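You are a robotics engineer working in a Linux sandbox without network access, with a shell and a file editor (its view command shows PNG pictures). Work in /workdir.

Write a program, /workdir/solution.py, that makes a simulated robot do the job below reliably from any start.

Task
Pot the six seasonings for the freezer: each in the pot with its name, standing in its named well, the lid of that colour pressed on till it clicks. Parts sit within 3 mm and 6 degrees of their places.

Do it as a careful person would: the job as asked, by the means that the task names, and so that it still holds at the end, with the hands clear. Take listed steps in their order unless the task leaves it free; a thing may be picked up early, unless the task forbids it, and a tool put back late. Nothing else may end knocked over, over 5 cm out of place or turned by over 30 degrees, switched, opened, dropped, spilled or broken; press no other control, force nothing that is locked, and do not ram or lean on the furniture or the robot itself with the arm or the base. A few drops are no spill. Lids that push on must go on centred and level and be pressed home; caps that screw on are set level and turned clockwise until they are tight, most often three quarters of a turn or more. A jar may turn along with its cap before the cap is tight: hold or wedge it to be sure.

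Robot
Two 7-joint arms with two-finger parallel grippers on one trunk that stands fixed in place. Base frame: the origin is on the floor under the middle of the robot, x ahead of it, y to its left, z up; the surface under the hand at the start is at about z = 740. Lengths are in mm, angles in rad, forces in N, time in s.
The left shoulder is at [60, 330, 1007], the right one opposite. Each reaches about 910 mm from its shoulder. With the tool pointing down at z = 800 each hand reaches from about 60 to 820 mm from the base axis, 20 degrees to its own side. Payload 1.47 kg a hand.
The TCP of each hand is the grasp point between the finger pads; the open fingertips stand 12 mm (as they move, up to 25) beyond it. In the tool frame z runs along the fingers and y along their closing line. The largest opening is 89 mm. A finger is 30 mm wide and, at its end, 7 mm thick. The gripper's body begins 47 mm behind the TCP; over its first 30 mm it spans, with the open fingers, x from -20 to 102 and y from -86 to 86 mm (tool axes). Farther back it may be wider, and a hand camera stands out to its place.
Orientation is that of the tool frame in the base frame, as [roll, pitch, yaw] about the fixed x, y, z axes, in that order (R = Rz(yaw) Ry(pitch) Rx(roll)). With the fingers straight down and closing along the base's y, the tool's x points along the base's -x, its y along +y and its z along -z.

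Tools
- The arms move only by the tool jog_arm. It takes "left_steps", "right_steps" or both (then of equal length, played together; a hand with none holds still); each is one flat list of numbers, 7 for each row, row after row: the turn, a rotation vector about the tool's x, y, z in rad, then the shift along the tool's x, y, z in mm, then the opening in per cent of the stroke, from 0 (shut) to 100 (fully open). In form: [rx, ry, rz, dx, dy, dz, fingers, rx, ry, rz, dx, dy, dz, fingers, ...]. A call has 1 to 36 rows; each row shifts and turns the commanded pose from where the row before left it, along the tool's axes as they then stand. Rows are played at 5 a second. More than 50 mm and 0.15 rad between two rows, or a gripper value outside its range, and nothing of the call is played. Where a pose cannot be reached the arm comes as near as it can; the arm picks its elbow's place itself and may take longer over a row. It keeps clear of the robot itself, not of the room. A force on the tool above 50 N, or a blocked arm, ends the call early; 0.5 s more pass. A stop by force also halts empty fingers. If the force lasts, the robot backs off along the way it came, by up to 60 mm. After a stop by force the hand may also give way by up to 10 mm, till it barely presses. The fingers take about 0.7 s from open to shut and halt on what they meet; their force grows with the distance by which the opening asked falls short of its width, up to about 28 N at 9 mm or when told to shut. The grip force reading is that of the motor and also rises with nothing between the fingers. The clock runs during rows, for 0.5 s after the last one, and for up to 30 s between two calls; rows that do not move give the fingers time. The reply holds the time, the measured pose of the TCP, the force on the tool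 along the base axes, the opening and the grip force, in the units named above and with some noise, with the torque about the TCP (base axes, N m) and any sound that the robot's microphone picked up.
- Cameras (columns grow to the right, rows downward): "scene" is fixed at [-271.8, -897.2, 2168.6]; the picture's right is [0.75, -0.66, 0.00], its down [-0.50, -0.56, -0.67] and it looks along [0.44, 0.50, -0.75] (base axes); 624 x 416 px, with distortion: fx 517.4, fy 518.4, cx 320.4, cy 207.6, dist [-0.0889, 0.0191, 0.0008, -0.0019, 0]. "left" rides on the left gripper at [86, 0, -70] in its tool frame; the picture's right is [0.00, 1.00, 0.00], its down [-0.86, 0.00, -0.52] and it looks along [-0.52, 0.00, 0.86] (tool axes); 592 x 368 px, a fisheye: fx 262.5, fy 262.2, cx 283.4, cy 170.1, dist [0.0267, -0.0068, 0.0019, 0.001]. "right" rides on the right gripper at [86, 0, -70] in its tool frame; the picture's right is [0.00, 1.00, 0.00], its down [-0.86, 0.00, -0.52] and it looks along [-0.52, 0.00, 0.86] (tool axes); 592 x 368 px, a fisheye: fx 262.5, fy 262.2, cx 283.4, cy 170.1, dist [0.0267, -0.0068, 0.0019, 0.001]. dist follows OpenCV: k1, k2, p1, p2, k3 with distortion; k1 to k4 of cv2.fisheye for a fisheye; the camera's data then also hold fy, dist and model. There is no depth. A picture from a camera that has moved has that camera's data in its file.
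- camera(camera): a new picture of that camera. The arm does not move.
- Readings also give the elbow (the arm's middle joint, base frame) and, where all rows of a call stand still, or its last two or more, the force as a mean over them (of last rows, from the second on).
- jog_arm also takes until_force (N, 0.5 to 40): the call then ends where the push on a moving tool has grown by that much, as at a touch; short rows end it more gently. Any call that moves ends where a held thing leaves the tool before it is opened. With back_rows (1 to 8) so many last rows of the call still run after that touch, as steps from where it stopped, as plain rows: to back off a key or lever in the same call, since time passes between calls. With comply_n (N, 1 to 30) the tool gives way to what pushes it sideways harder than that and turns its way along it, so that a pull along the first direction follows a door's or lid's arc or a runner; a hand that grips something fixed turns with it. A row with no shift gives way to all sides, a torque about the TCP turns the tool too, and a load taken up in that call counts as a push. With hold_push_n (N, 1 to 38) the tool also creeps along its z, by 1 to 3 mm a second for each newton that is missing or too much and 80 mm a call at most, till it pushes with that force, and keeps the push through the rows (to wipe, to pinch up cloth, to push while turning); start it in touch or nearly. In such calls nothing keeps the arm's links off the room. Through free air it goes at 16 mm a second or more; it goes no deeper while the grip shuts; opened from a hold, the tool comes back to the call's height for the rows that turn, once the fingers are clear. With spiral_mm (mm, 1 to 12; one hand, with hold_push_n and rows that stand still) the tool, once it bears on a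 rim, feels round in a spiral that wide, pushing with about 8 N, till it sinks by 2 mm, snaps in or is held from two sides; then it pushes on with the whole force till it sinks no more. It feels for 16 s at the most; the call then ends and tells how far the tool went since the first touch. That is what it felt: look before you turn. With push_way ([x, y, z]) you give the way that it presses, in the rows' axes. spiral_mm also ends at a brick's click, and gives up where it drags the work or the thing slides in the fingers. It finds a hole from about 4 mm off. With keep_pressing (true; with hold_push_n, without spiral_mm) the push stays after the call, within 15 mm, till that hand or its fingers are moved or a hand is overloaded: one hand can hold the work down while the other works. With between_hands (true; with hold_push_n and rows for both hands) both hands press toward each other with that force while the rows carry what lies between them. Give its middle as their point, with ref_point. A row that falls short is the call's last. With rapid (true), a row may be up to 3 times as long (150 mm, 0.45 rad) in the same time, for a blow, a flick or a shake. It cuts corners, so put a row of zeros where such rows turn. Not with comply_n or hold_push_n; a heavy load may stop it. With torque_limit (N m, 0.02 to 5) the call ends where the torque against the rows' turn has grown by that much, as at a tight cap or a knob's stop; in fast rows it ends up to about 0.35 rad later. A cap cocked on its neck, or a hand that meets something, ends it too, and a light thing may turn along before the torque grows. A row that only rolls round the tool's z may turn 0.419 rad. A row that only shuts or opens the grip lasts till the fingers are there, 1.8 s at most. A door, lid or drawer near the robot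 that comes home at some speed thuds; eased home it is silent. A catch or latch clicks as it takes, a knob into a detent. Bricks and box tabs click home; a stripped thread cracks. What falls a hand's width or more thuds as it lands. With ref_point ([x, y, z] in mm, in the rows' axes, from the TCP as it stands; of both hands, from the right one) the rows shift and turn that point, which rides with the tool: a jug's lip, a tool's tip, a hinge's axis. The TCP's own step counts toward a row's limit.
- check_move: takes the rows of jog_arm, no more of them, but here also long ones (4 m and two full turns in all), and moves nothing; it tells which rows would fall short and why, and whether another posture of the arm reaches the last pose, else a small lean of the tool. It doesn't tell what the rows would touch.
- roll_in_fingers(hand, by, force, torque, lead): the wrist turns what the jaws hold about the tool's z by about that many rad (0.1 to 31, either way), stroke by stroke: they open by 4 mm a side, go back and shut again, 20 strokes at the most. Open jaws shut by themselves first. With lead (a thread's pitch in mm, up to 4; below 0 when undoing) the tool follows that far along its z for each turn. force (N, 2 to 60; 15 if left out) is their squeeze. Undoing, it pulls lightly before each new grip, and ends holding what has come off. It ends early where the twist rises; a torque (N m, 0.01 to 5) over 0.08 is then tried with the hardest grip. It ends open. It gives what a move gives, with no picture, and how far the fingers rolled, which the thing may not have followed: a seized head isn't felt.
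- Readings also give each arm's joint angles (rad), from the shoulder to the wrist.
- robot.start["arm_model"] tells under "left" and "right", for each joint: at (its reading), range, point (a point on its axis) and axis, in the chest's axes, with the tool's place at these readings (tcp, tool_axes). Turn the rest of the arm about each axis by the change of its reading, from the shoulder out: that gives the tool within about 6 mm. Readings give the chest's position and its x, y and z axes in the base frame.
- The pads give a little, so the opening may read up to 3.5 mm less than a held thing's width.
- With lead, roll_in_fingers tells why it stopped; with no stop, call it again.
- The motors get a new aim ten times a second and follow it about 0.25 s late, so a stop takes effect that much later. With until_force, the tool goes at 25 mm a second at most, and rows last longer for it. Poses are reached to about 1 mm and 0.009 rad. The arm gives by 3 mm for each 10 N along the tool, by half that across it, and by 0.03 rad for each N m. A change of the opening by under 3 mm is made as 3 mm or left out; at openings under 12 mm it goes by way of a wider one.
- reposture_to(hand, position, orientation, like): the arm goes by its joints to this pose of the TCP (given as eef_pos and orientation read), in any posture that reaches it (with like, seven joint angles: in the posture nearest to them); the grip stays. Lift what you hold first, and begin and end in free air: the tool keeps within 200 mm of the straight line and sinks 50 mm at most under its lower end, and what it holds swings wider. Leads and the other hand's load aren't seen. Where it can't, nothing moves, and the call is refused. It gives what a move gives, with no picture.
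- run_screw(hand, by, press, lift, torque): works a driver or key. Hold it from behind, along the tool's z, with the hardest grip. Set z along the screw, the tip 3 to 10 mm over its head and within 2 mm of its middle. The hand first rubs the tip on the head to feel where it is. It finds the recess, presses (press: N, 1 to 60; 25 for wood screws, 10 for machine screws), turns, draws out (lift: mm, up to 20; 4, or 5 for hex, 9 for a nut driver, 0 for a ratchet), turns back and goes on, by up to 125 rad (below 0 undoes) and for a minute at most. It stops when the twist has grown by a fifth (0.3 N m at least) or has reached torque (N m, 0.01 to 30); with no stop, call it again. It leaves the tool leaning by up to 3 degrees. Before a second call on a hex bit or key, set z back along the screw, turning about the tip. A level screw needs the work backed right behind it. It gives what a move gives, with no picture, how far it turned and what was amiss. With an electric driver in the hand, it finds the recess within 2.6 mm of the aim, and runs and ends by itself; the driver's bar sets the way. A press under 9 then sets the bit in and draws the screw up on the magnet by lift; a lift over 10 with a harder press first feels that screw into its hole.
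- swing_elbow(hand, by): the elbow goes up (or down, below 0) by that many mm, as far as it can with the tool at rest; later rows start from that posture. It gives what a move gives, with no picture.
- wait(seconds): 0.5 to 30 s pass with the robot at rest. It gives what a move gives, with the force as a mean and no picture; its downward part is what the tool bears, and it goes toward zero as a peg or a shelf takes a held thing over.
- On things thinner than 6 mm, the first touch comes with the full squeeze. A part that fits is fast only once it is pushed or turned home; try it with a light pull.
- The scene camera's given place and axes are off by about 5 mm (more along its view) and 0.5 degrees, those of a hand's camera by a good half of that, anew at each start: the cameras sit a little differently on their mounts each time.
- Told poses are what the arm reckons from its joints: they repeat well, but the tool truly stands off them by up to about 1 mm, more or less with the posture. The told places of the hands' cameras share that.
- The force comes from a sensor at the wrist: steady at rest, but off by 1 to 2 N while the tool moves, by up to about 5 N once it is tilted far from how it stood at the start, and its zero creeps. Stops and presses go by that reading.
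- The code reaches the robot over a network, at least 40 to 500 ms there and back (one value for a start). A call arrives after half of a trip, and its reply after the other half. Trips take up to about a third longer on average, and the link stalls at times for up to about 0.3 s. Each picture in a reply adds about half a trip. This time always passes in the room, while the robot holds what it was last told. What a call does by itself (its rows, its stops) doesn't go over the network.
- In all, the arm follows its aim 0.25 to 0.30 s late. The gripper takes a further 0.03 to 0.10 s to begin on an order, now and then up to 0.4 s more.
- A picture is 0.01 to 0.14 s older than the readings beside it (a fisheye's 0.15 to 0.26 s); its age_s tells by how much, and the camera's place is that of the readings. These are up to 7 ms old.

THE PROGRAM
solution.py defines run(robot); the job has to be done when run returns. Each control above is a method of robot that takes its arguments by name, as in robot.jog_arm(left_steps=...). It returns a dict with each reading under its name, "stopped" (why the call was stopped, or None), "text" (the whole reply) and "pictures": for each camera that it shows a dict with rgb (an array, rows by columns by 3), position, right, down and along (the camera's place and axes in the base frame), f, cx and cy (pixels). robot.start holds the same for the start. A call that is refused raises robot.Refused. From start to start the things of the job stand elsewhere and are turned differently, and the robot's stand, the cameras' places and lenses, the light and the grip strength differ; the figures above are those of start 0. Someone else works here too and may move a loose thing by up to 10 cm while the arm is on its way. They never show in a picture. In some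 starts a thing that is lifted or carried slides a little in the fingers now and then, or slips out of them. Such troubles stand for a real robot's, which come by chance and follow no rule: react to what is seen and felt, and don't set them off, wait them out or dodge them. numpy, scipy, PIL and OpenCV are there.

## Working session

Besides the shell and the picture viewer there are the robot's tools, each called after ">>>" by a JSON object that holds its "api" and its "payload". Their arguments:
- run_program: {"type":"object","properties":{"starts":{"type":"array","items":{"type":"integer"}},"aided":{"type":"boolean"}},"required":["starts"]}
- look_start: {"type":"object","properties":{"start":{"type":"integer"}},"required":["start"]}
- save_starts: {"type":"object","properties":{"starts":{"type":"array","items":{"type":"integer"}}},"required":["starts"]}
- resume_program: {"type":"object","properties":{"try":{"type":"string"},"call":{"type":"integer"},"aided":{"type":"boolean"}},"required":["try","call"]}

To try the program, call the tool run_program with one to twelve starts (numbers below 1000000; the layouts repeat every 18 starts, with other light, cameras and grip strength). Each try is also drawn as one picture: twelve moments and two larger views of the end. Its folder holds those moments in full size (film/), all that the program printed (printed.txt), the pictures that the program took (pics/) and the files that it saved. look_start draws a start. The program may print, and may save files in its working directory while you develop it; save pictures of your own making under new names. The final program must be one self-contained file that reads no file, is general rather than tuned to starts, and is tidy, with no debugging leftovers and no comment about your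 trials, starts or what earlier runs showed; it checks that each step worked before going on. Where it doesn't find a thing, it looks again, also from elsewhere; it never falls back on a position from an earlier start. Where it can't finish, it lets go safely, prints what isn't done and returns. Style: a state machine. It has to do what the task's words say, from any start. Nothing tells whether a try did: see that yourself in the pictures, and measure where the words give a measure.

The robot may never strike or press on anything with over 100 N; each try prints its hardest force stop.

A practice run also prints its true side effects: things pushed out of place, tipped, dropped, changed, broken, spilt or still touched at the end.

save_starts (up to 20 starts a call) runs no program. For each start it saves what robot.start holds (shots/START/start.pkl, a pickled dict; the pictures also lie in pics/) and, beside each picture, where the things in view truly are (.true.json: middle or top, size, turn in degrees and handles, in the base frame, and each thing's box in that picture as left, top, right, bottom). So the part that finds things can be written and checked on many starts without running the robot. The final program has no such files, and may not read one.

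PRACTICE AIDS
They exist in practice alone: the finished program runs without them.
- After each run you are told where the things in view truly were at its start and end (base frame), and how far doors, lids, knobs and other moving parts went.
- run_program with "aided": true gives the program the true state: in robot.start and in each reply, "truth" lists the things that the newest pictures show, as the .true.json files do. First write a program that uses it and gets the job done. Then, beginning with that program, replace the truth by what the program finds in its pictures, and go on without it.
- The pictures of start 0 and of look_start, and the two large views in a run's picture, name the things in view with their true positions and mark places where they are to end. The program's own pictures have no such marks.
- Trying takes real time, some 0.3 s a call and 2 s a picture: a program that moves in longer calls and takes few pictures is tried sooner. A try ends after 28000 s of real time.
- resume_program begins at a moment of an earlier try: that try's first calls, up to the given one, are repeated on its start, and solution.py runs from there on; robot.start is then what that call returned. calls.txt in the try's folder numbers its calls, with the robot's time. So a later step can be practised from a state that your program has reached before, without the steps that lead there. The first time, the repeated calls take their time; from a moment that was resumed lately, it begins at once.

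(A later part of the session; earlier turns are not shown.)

View /workdir/tmp/m0.png

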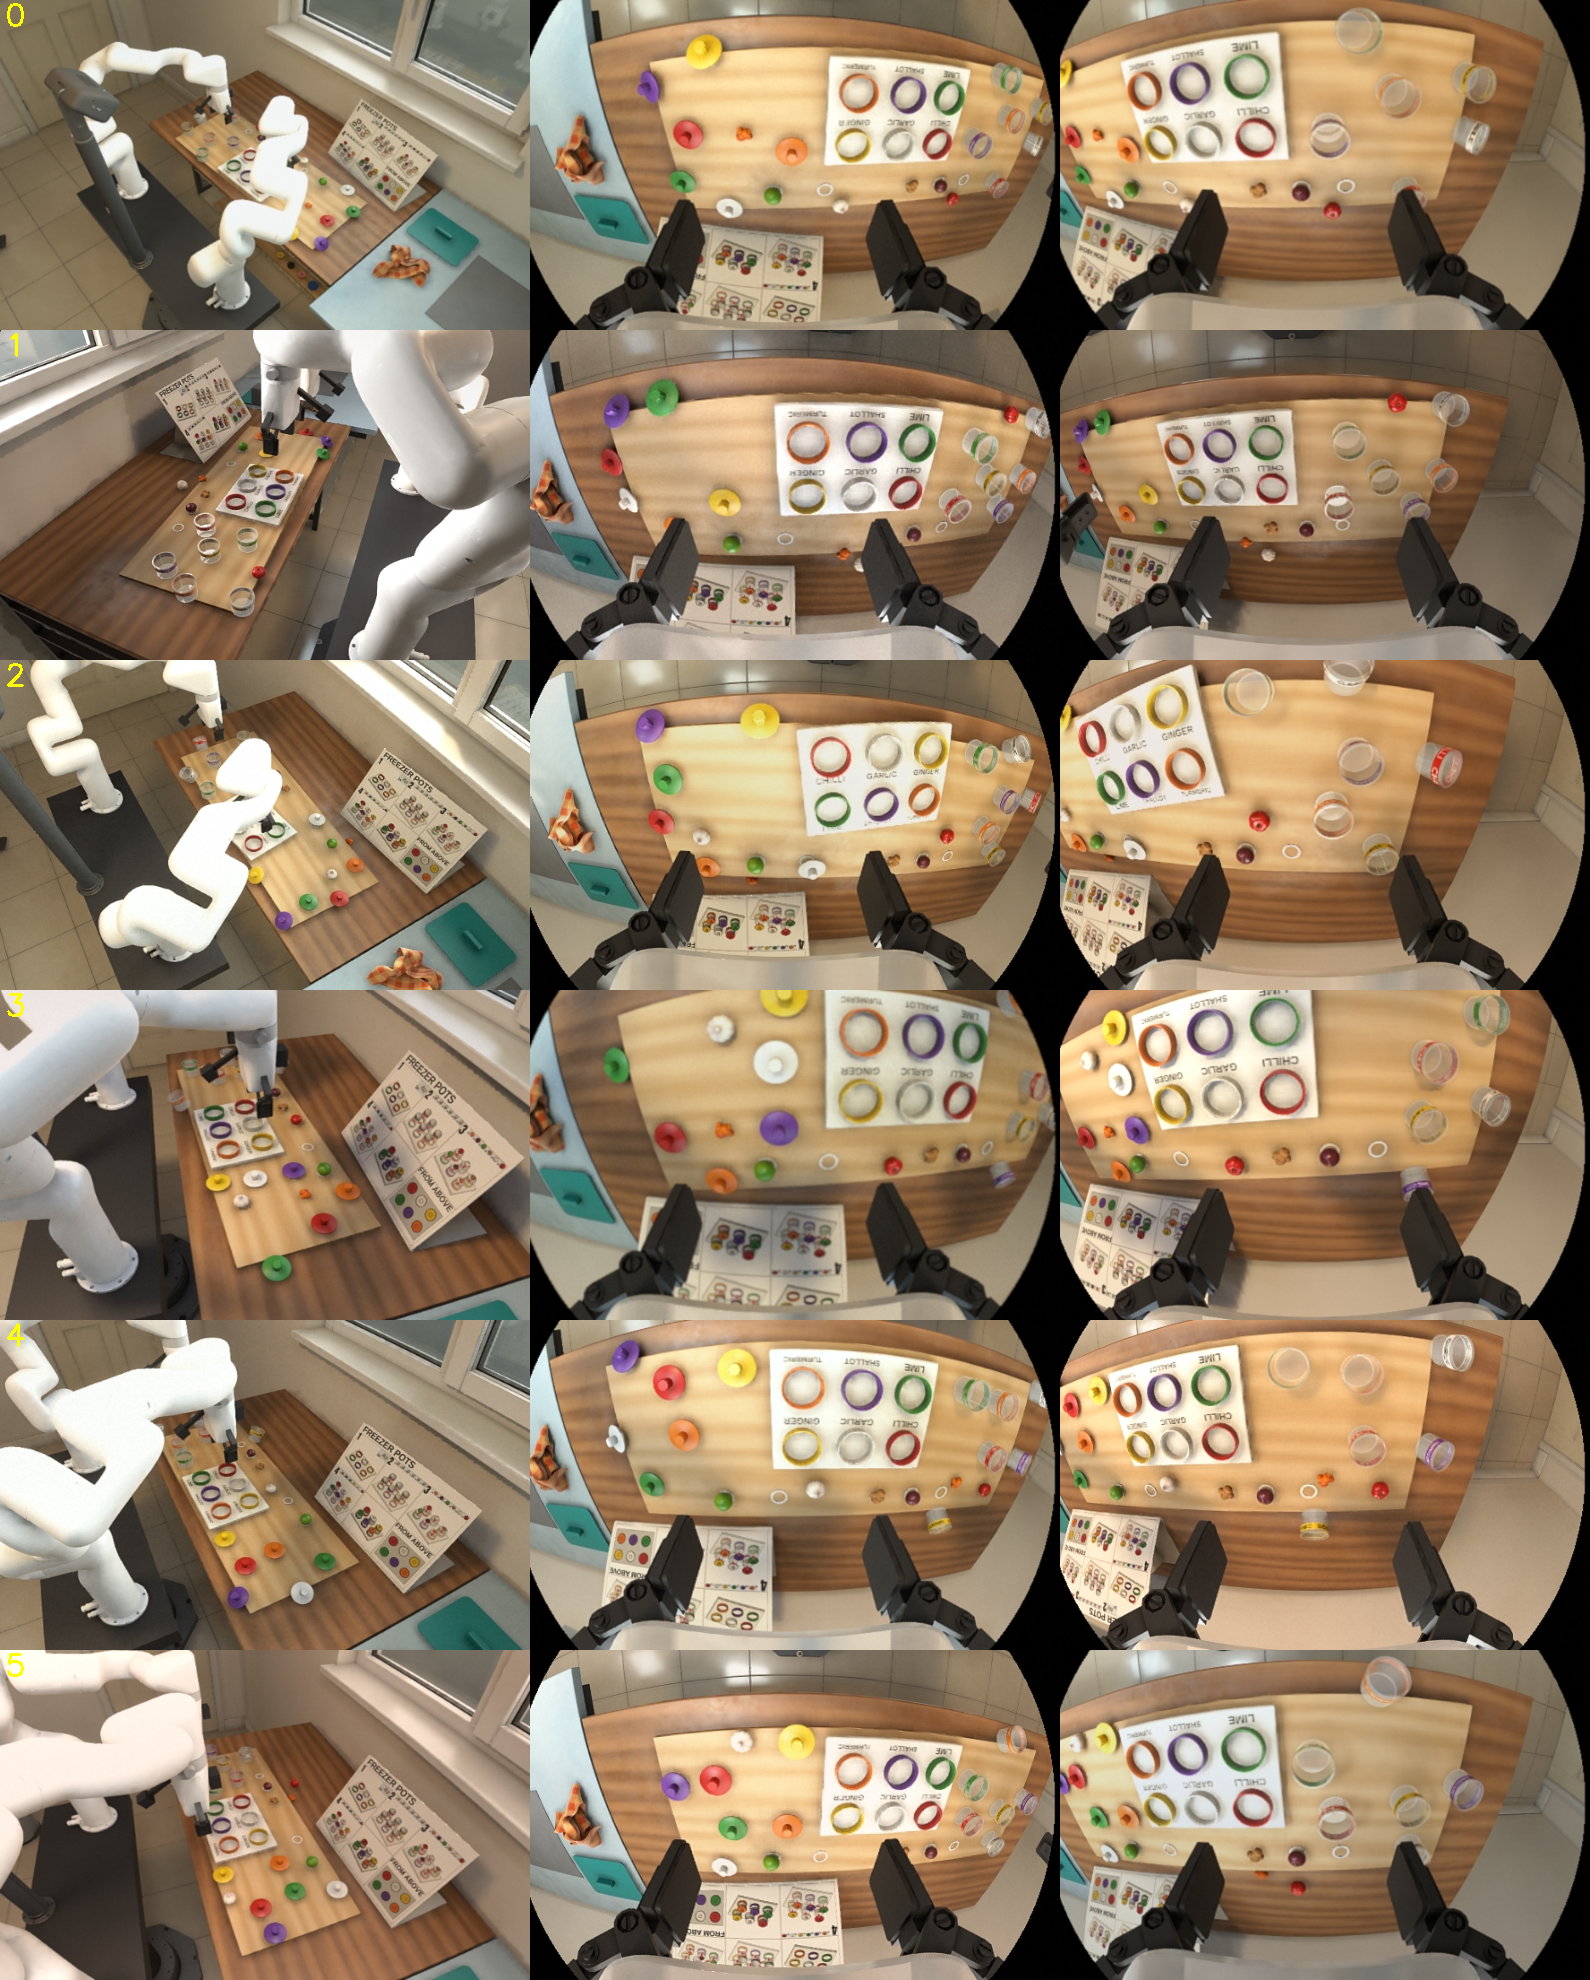

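View /workdir/tmp/m1.png

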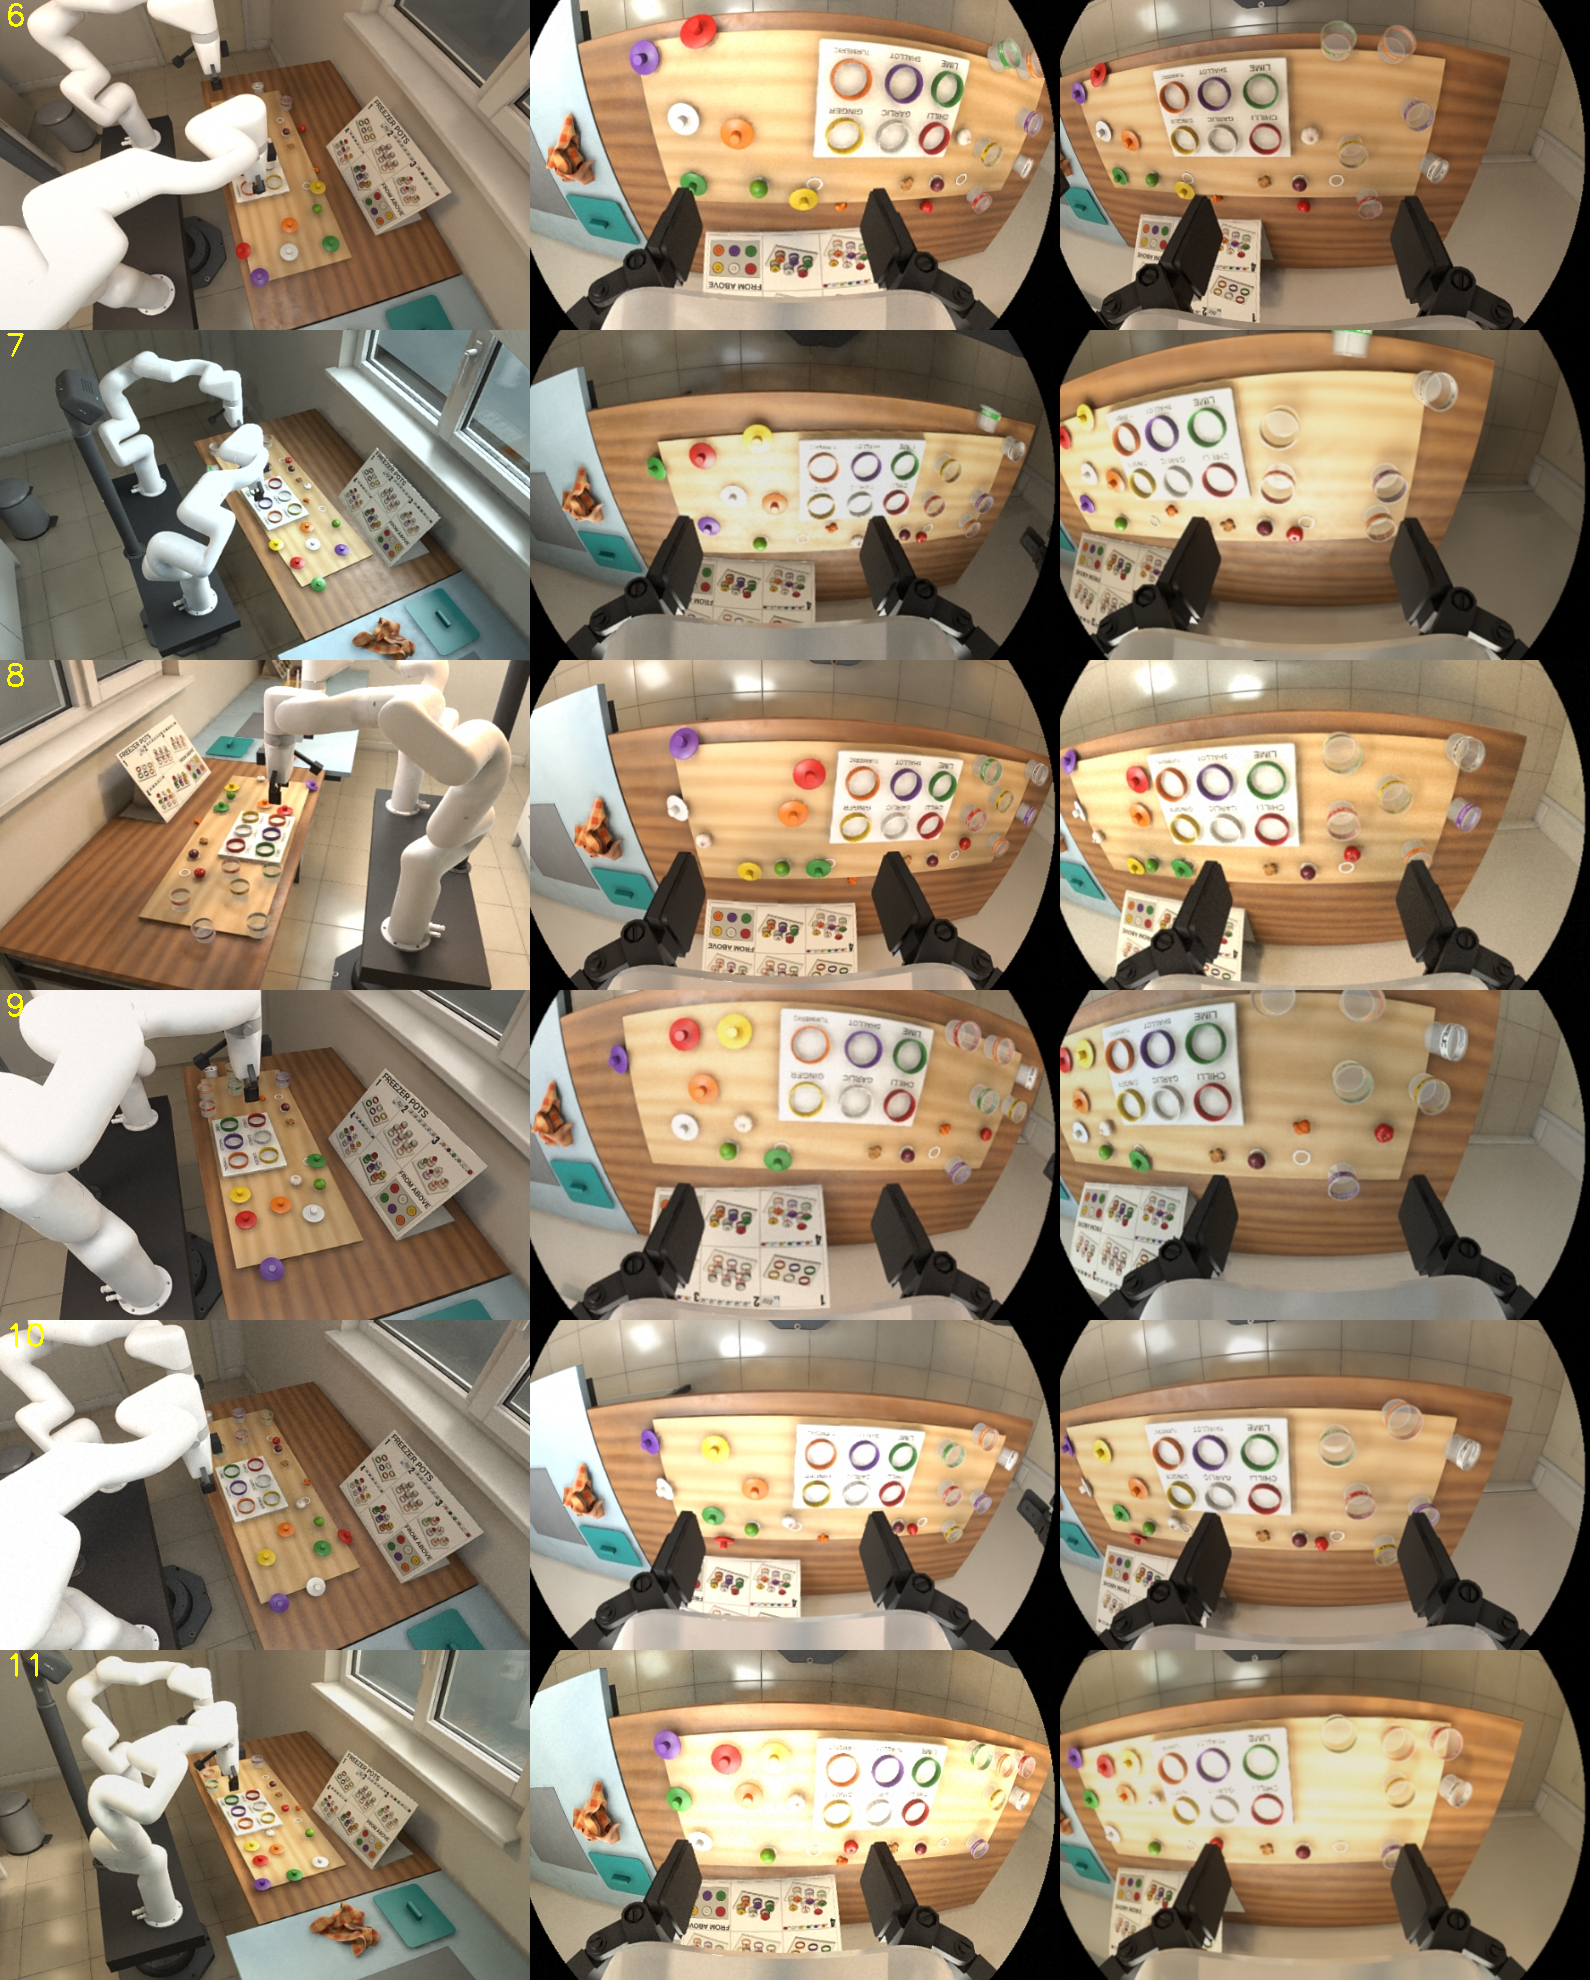

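View /workdir/tmp/m2.png

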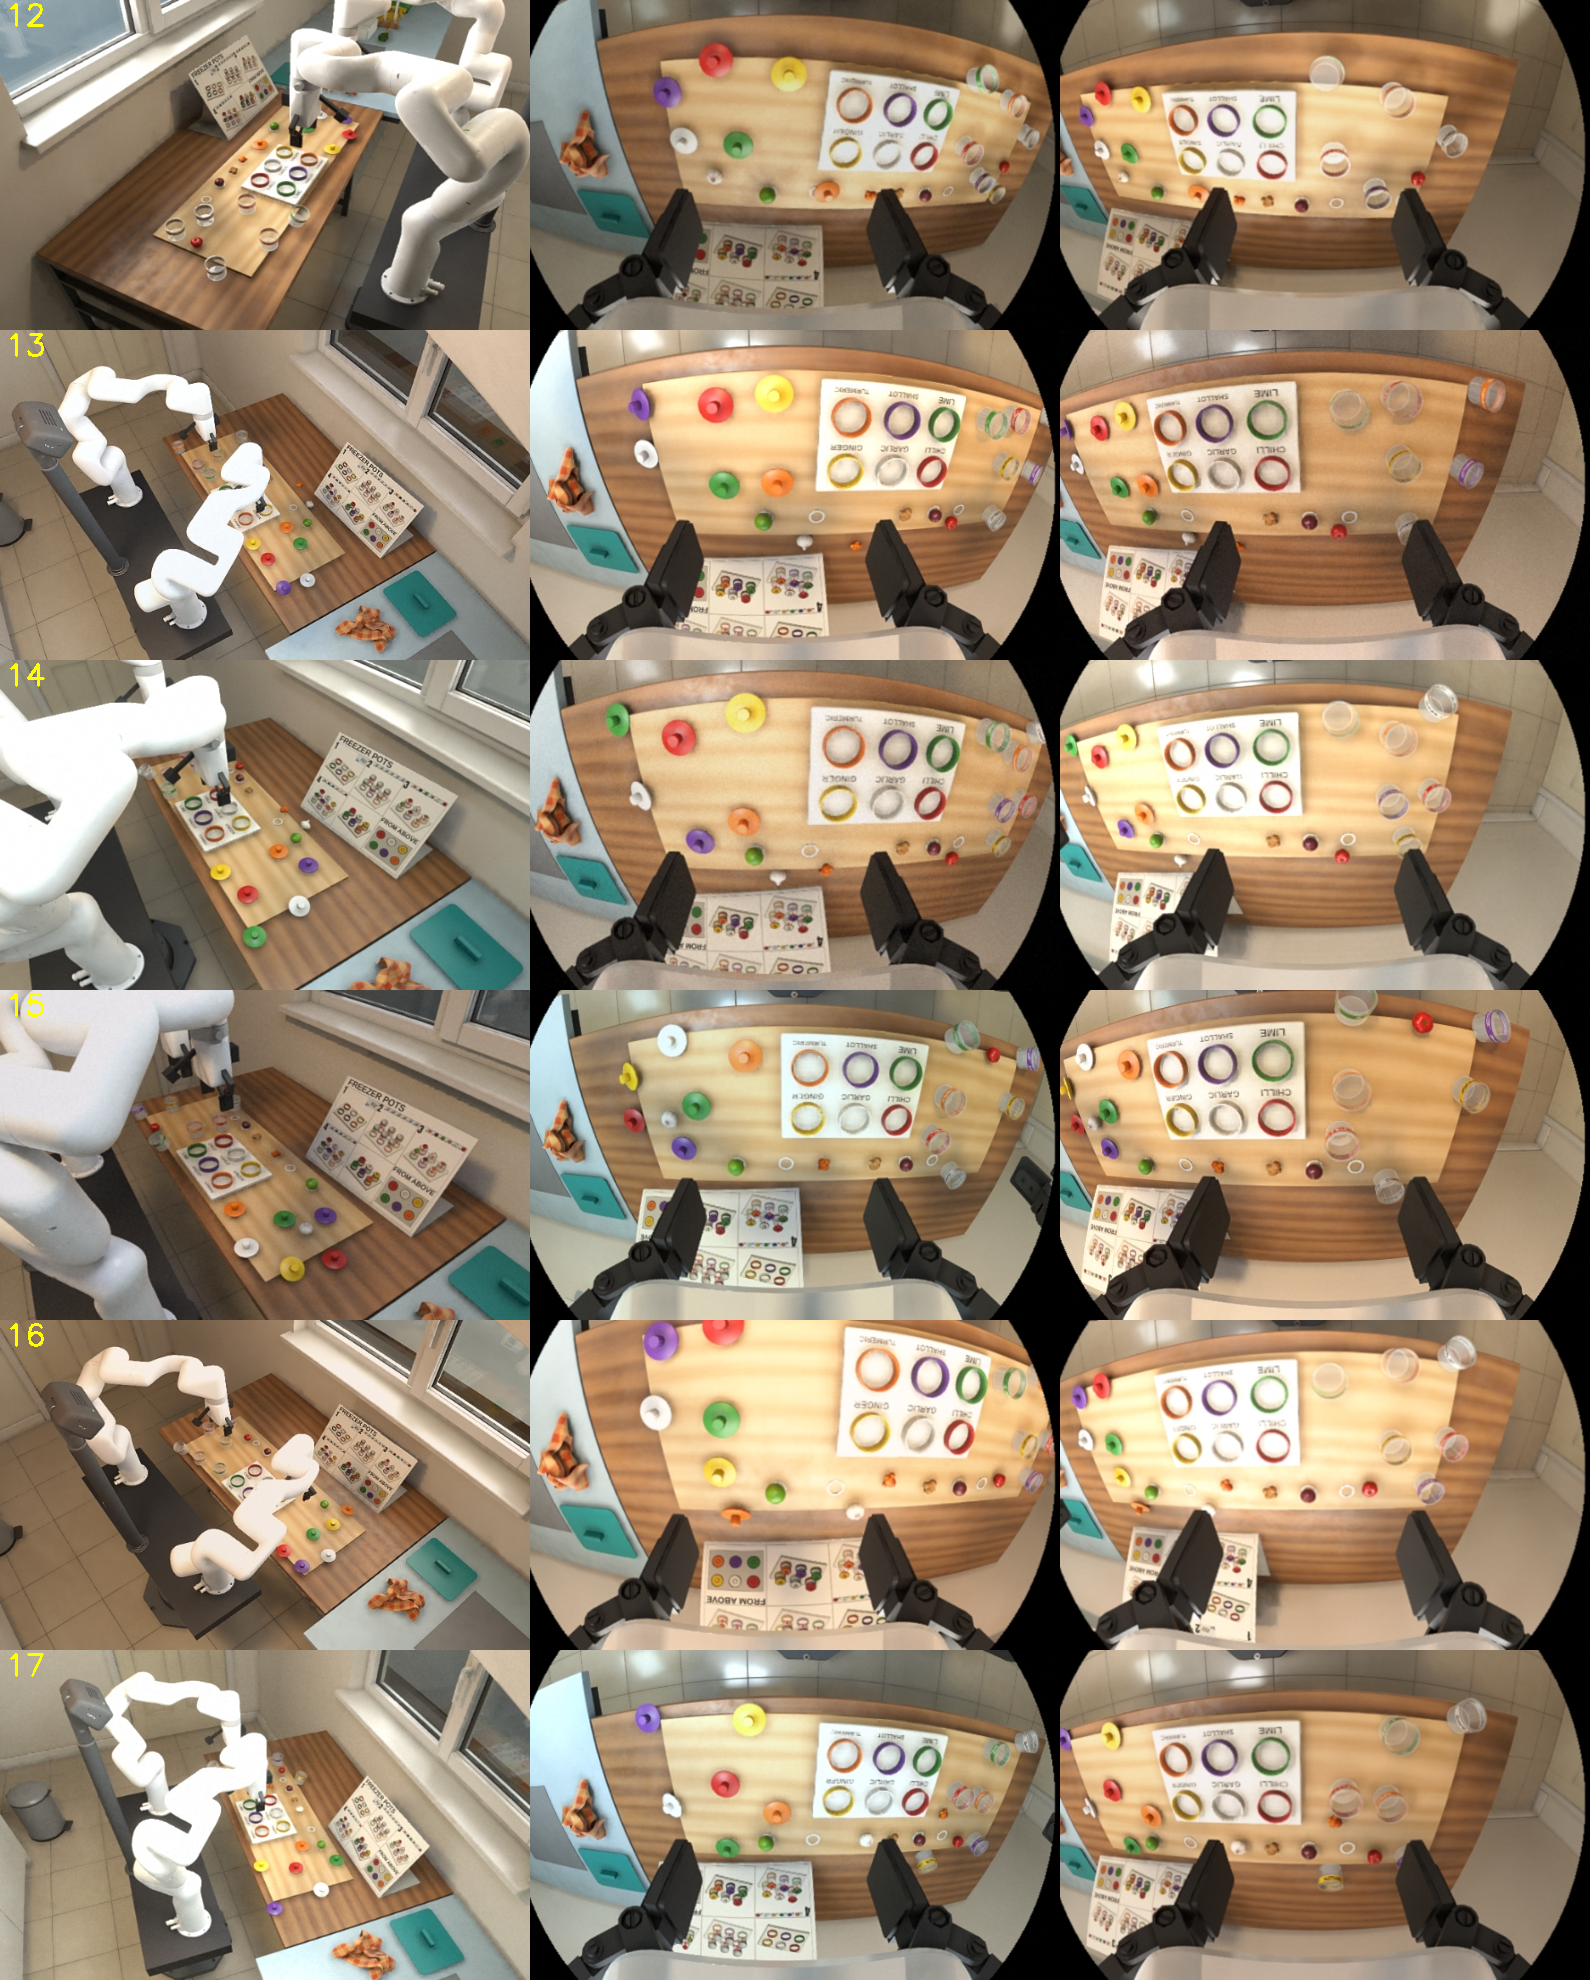

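```bash
cd /workdir; pip list 2>/dev/null | head -50; which gcc g++ cc; cat > solution.py <<'EOF'
import numpy as np, pickle, time
from scipy.spatial.transform import Rotation as Rot

def tool(yaw=0.0, pitch=0.0):
    return Rot.from_euler('z', yaw).as_matrix() @ Rot.from_euler('y', pitch).as_matrix() @ np.diag([-1.0, 1.0, -1.0])

class Arm:
    def __init__(s, robot):
        s.robot = robot; s.r = robot.start; s.grip = {'left': 100, 'right': 100}; s.log = []
    def pose(s, h):
        return np.array(s.r[h + '_eef_pos'], float), Rot.from_euler('xyz', s.r[h + '_orientation']).as_matrix()
    def go(s, h, p, R, grip=None, step=40, **kw):
        p0, R0 = s.pose(h); p = np.array(p, float)
        if grip is not None: s.grip[h] = grip
        w = Rot.from_matrix(R0.T @ R).as_rotvec()
        n = int(max(1, np.ceil(np.linalg.norm(p - p0) / step), np.ceil(np.linalg.norm(w) / 0.14)))
        rows = []
        for i in range(n):
            Ri = R0 @ Rot.from_rotvec(w * i / n).as_matrix()
            rows += list(w / n) + list(Ri.T @ (p - p0) / n) + [s.grip[h]]
        t = time.time()
        s.r = s.robot.jog_arm(**{h + '_steps': [float(v) for v in rows]}, **kw)
        p1, R1 = s.pose(h)
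        print('go', h, n, 'err', np.round(p1 - p, 1), np.round(Rot.from_matrix(R1.T @ R).as_rotvec(), 3), s.r['stopped'], list(s.r.get('pictures', {})), 't', s.r['t'], 'real %.1f' % (time.time() - t))
        s.log.append(s.r)
    def look(s, h):
        t = time.time()
        r = s.robot.camera(camera=h)
        print('look', list(r.keys()), list(r['pictures']), 'real %.1f' % (time.time() - t))
        s.log.append(r)
        return r

def run(robot):
    a = Arm(robot)
    a.go('left', [400, 380, 950], tool())
    print(a.r['text'])
    print(a.look('left')['text'])
    a.go('right', [600, -230, 1000], tool(0, -0.6)); a.look('right')
    a.go('right', [680, -230, 960], tool(0, -0.5)); a.look('right')
    a.go('right', [486, 43, 900], tool()); a.look('right')
    a.go('right', [486, -50, 860], tool(0.7)); a.look('right')
    a.go('right', [486, -50, 860], tool(-0.7)); a.look('right')
    a.go('right', [528, -335, 850], tool()); a.look('right')
    a.go('right', [379, -285, 850], tool()); a.look('right')
    a.go('right', [400, -335, 850], tool(0, -0.6)); a.look('right')
    a.go('left', [466, 335, 870], tool()); a.look('left')
    a.go('left', [527, 488, 870], tool()); a.look('left')
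    a.go('left', [400, 400, 870], tool(0, -0.6)); a.look('left')
    a.go('left', [650, 200, 850], tool(), grip=0); a.look('left')
    pickle.dump(a.log, open('log.pkl', 'wb'))
EOF
```

```text
which: no gcc in (/usr/local/sbin:/usr/local/bin:/usr/sbin:/usr/bin:/sbin:/bin)
which: no g++ in (/usr/local/sbin:/usr/local/bin:/usr/sbin:/usr/bin:/sbin:/bin)
which: no cc in (/usr/local/sbin:/usr/local/bin:/usr/sbin:/usr/bin:/sbin:/bin)
```

>>> {"api": "run_program", "payload": {"starts": [0], "aided": true}}

```text
start 0: the program ran to its end; ended at 30 s after 26 calls; force stops 0; side effects: none; picture: runs/002_start0/film.png
truly, at the start (base frame, mm): cold rack middle [486.0, 43.0, 768.0], turned -88.0 degrees; chilli pot middle [651.0, 393.0, 777.0], turned 115.0 degrees; garlic head middle [693.0, -41.0, 769.0], turned -105.0 degrees; ginger pot middle [434.0, 461.0, 777.0], turned 81.0 degrees; garlic pot middle [527.0, 488.0, 773.0], turned 81.0 degrees; ginger piece middle [650.0, 120.0, 761.0], turned -37.0 degrees; lime pot middle [382.0, 273.0, 777.0], turned -155.0 degrees; shallot pot middle [529.0, 242.0, 777.0], turned 22.0 degrees; bonnet chilli middle [693.0, 255.0, 766.0], turned 27.0 degrees; shallot middle [651.0, 197.0, 768.0], turned 11.0 degrees; turmeric pot middle [466.0, 335.0, 777.0], turned 173.0 degrees; turmeric piece middle [528.0, -232.0, 760.0], turned 125.0 degrees; lime middle [660.0, -184.0, 769.0], turned -12.0 degrees; red lid middle [528.0, -335.0, 766.0], turned -146.0 degrees; yellow lid middle [379.0, -285.0, 764.0], turned 170.0 degrees; green lid middle [637.0, -373.0, 766.0], turned 158.0 degrees
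truly, at the end (base frame, mm): cold rack middle [486.0, 43.0, 768.0], turned -88.0 degrees; chilli pot middle [651.0, 393.0, 777.0], turned 115.0 degrees; garlic head middle [693.0, -41.0, 769.0], turned -105.0 degrees; ginger pot middle [434.0, 461.0, 777.0], turned 81.0 degrees; garlic pot middle [527.0, 488.0, 773.0], turned 81.0 degrees; ginger piece middle [650.0, 120.0, 761.0], turned -37.0 degrees; lime pot middle [382.0, 273.0, 777.0], turned -155.0 degrees; shallot pot middle [529.0, 242.0, 777.0], turned 22.0 degrees; bonnet chilli middle [693.0, 255.0, 766.0], turned 27.0 degrees; shallot middle [651.0, 197.0, 768.0], turned 11.0 degrees; turmeric pot middle [466.0, 335.0, 777.0], turned 173.0 degrees; turmeric piece middle [528.0, -232.0, 760.0], turned 125.0 degrees; lime middle [660.0, -184.0, 769.0], turned -12.0 degrees; red lid middle [528.0, -335.0, 766.0], turned -146.0 degrees; yellow lid middle [379.0, -285.0, 764.0], turned 170.0 degrees; green lid middle [637.0, -373.0, 766.0], turned 158.0 degrees
eft_width: 88.7
left_grip_force: 0.0
left_joint angles: [0.981, -0.763, -0.949, 2.45, -0.63, 1.267, -2.735]
left_elbow: [-5.1, 504.0, 1240.0]
right_eef_pos: [433.9, -161.3, 1050.5]
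right_orientation: [3.141, 0.0, -3.142]
right_contact_force: [0.2, -0.3, 0.2]
right_torque: [0.04, 0.04, 0.0]
right_width: 88.7
right_grip_force: 0.1
right_joint angles: [1.492, -0.412, -0.89, 2.035, -0.323, 1.382, -2.433]
right_elbow: [93.8, -420.0, 1289.1]
left joints allow a turn about the tool's z of: [0.698, -6.283]
chest position: [0.0, -0.0, 1007.0]
chest axes: [[1.0, 0.0, 0.0], [0.0, 1.0, 0.0], [0.0, 0.0, 1.0]]
look ['stopped', 'text', 'taken', 'truth', 'pictures'] ['left'] real 1.1
taken
go right 5 err [-0.2  0.   0.3] [-0.    -0.001 -0.003] None [] t 4.6 real 0.6
look ['stopped', 'text', 'taken', 'truth', 'pictures'] ['right'] real 1.3
go right 3 err [ 0.7  0.  -0.4] [-0.001  0.001  0.001] None [] t 6.4 real 0.6
look ['stopped', 'text', 'taken', 'truth', 'pictures'] ['right'] real 1.1
go right 9 err [-0.3 -0.6 -0.6] [-0.004  0.002 -0.002] None [] t 9.0 real 0.7
look ['stopped', 'text', 'taken', 'truth', 'pictures'] ['right'] real 1.2
go right 6 err [-0.4 -0.4  0.4] [0.004 0.007 0.008] None [] t 11.0 real 0.6
look ['stopped', 'text', 'taken', 'truth', 'pictures'] ['right'] real 1.3
go right 11 err [0.4 0.4 0.6] [-0.006 -0.004 -0.002] None [] t 14.1 real 0.8
look ['stopped', 'text', 'taken', 'truth', 'pictures'] ['right'] real 1.9
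go right 8 err [0.1 0.4 0.4] [ 0.002  0.002 -0.004] None [] t 17.3 real 0.8
look ['stopped', 'text', 'taken', 'truth', 'pictures'] ['right'] real 1.5
go right 4 err [-0.7  0.   0.1] [-0.007  0.002 -0.004] None [] t 19.7 real 0.7
look ['stopped', 'text', 'taken', 'truth', 'pictures'] ['right'] real 1.5
go right 5 err [-0.5  0.4 -0.5] [ 0.006 -0.007  0.001] None [] t 21.5 real 0.6
look ['stopped', 'text', 'taken', 'truth', 'pictures'] ['right'] real 1.5
go left 3 err [-0.5  0.2 -0.1] [-0.     0.     0.002] None [] t 23.7 real 0.6
look ['stopped', 'text', 'taken', 'truth', 'pictures'] ['left'] real 1.4
go left 5 err [ 0.2 -0.4 -1. ] [-0.002 -0.    -0.006] None [] t 25.7 real 0.6
look ['stopped', 'text', 'taken', 'truth', 'pictures'] ['left'] real 1.4
go left 5 err [-0.8 -0.4  0.8] [ 0.004 -0.     0.001] None [] t 27.5 real 0.6
look ['stopped', 'text', 'taken', 'truth', 'pictures'] ['left'] real 1.4
go left 9 err [ 0.8  0.  -0.2] [-0.001 -0.004  0.   ] None [] t 30.1 real 0.7
look ['stopped', 'text', 'taken', 'truth', 'pictures'] ['left'] real 1.2
```

```bash
cd /workdir; ls -R runs/002_start0; cat runs/002_start0/calls.txt | head; head -30 runs/002_start0/printed.txt; ls; python3 -c "
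import pkgutil; print([m.name for m in pkgutil.iter_modules() if 'site-packages' in str(m.module_finder) or 'dist-packages' in str(m.module_finder)])"; python3 --version; lscpu | head -30
```

```text
runs/002_start0:
calls.txt
film
film.png
log.pkl
pics
printed.txt
solution.py

runs/002_start0/film:
00_0s.png
01_0s.png
02_6s.png
03_6s.png
04_14s.png
05_14s.png
06_20s.png
07_20s.png
08_26s.png
09_26s.png
10_30s.png
11_30s.png

runs/002_start0/pics:
000_left.json
000_left.png
000_right.json
000_right.png
000_scene.json
000_scene.png
002_left.json
002_left.png
004_right.json
004_right.png
007_right.json
007_right.png
009_right.json
009_right.png
011_right.json
011_right.png
014_right.json
014_right.png
016_right.json
016_right.png
019_right.json
019_right.png
021_right.json
021_right.png
023_left.json
023_left.png
026_left.json
026_left.png
028_left.json
028_left.png
030_left.json
030_left.png
1 2.6 s jog_arm
2 2.7 s camera
3 4.6 s jog_arm
4 4.7 s camera
5 6.4 s jog_arm
6 6.5 s camera
7 9.0 s jog_arm
8 9.1 s camera
9 11.0 s jog_arm
10 11.2 s camera
go left 5 err [ 0.1 -0.4  0. ] [-0.     0.     0.002] None [] t 2.6 real 0.7
t: 2.6
left_eef_pos: [400.1, 379.6, 950.0]
left_orientation: [3.142, 0.0, -3.14]
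left_contact_force: [0.5, 0.3, -0.1]
left_torque: [-0.04, 0.07, -0.02]
left_width: 88.7
left_grip_force: 0.0
left_joint angles: [0.981, -0.763, -0.949, 2.45, -0.63, 1.267, -2.735]
left_elbow: [-5.1, 504.0, 1240.0]
right_eef_pos: [433.9, -161.3, 1050.5]
right_orientation: [3.141, 0.0, -3.142]
right_contact_force: [0.2, -0.3, 0.2]
right_torque: [0.04, 0.04, 0.0]
right_width: 88.7
right_grip_force: 0.1
right_joint angles: [1.492, -0.412, -0.89, 2.035, -0.323, 1.382, -2.433]
right_elbow: [93.8, -420.0, 1289.1]
left joints allow a turn about the tool's z of: [0.698, -6.283]
chest position: [0.0, -0.0, 1007.0]
chest axes: [[1.0, 0.0, 0.0], [0.0, 1.0, 0.0], [0.0, 0.0, 1.0]]
look ['stopped', 'text', 'taken', 'truth', 'pictures'] ['left'] real 1.1
taken
go right 5 err [-0.2  0.   0.3] [-0.    -0.001 -0.003] None [] t 4.6 real 0.6
look ['stopped', 'text', 'taken', 'truth', 'pictures'] ['right'] real 1.3
go right 3 err [ 0.7  0.  -0.4] [-0.001  0.001  0.001] None [] t 6.4 real 0.6
look ['stopped', 'text', 'taken', 'truth', 'pictures'] ['right'] real 1.1
go right 9 err [-0.3 -0.6 -0.6] [-0.004  0.002 -0.002] None [] t 9.0 real 0.7
look ['stopped', 'text', 'taken', 'truth', 'pictures'] ['right'] real 1.2
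go right 6 err [-0.4 -0.4  0.4] [0.004 0.007 0.008] None [] t 11.0 real 0.6
pics
runs
shots
solution.py
start0
tmp
['OpenGL', 'PIL', 'absl', 'etils', 'fsspec', 'glfw', 'importlib_resources', 'mujoco', 'numpy', 'scipy', 'typing_extensions', 'zipp']
Python 3.13.15bash: lscpu: command not found
```

```bash
cd /workdir; cat > tmp/mo.py <<'EOF'
import sys,cv2,numpy as np
# usage: mo.py out cols scale files...
out,cols,k=sys.argv[1],int(sys.argv[2]),float(sys.argv[3])
ims=[]
for f in sys.argv[4:]:
    im=cv2.imread(f); im=cv2.resize(im,(int(592*k),int(368*k)),interpolation=cv2.INTER_CUBIC if k>1 else cv2.INTER_AREA)
    cv2.putText(im,f.split('/')[-1][:-4],(3,14),0,0.5,(0,255,255),1); ims.append(im)
while len(ims)%cols: ims.append(np.zeros_like(ims[0]))
cv2.imwrite(out,np.vstack([np.hstack(ims[i:i+cols]) for i in range(0,len(ims),cols)]))
EOF
P=runs/002_start0/pics; python3 tmp/mo.py tmp/a.png 1 2.4 $P/004_right.png $P/007_right.png; python3 tmp/mo.py tmp/b.png 2 1.6 $P/009_right.png $P/011_right.png $P/014_right.png $P/016_right.png $P/019_right.png $P/021_right.png;  python3 tmp/mo.py tmp/c.png 2 1.6 $P/023_left.png $P/026_left.png $P/028_left.png $P/030_left.png
```

```text
(no output)
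```

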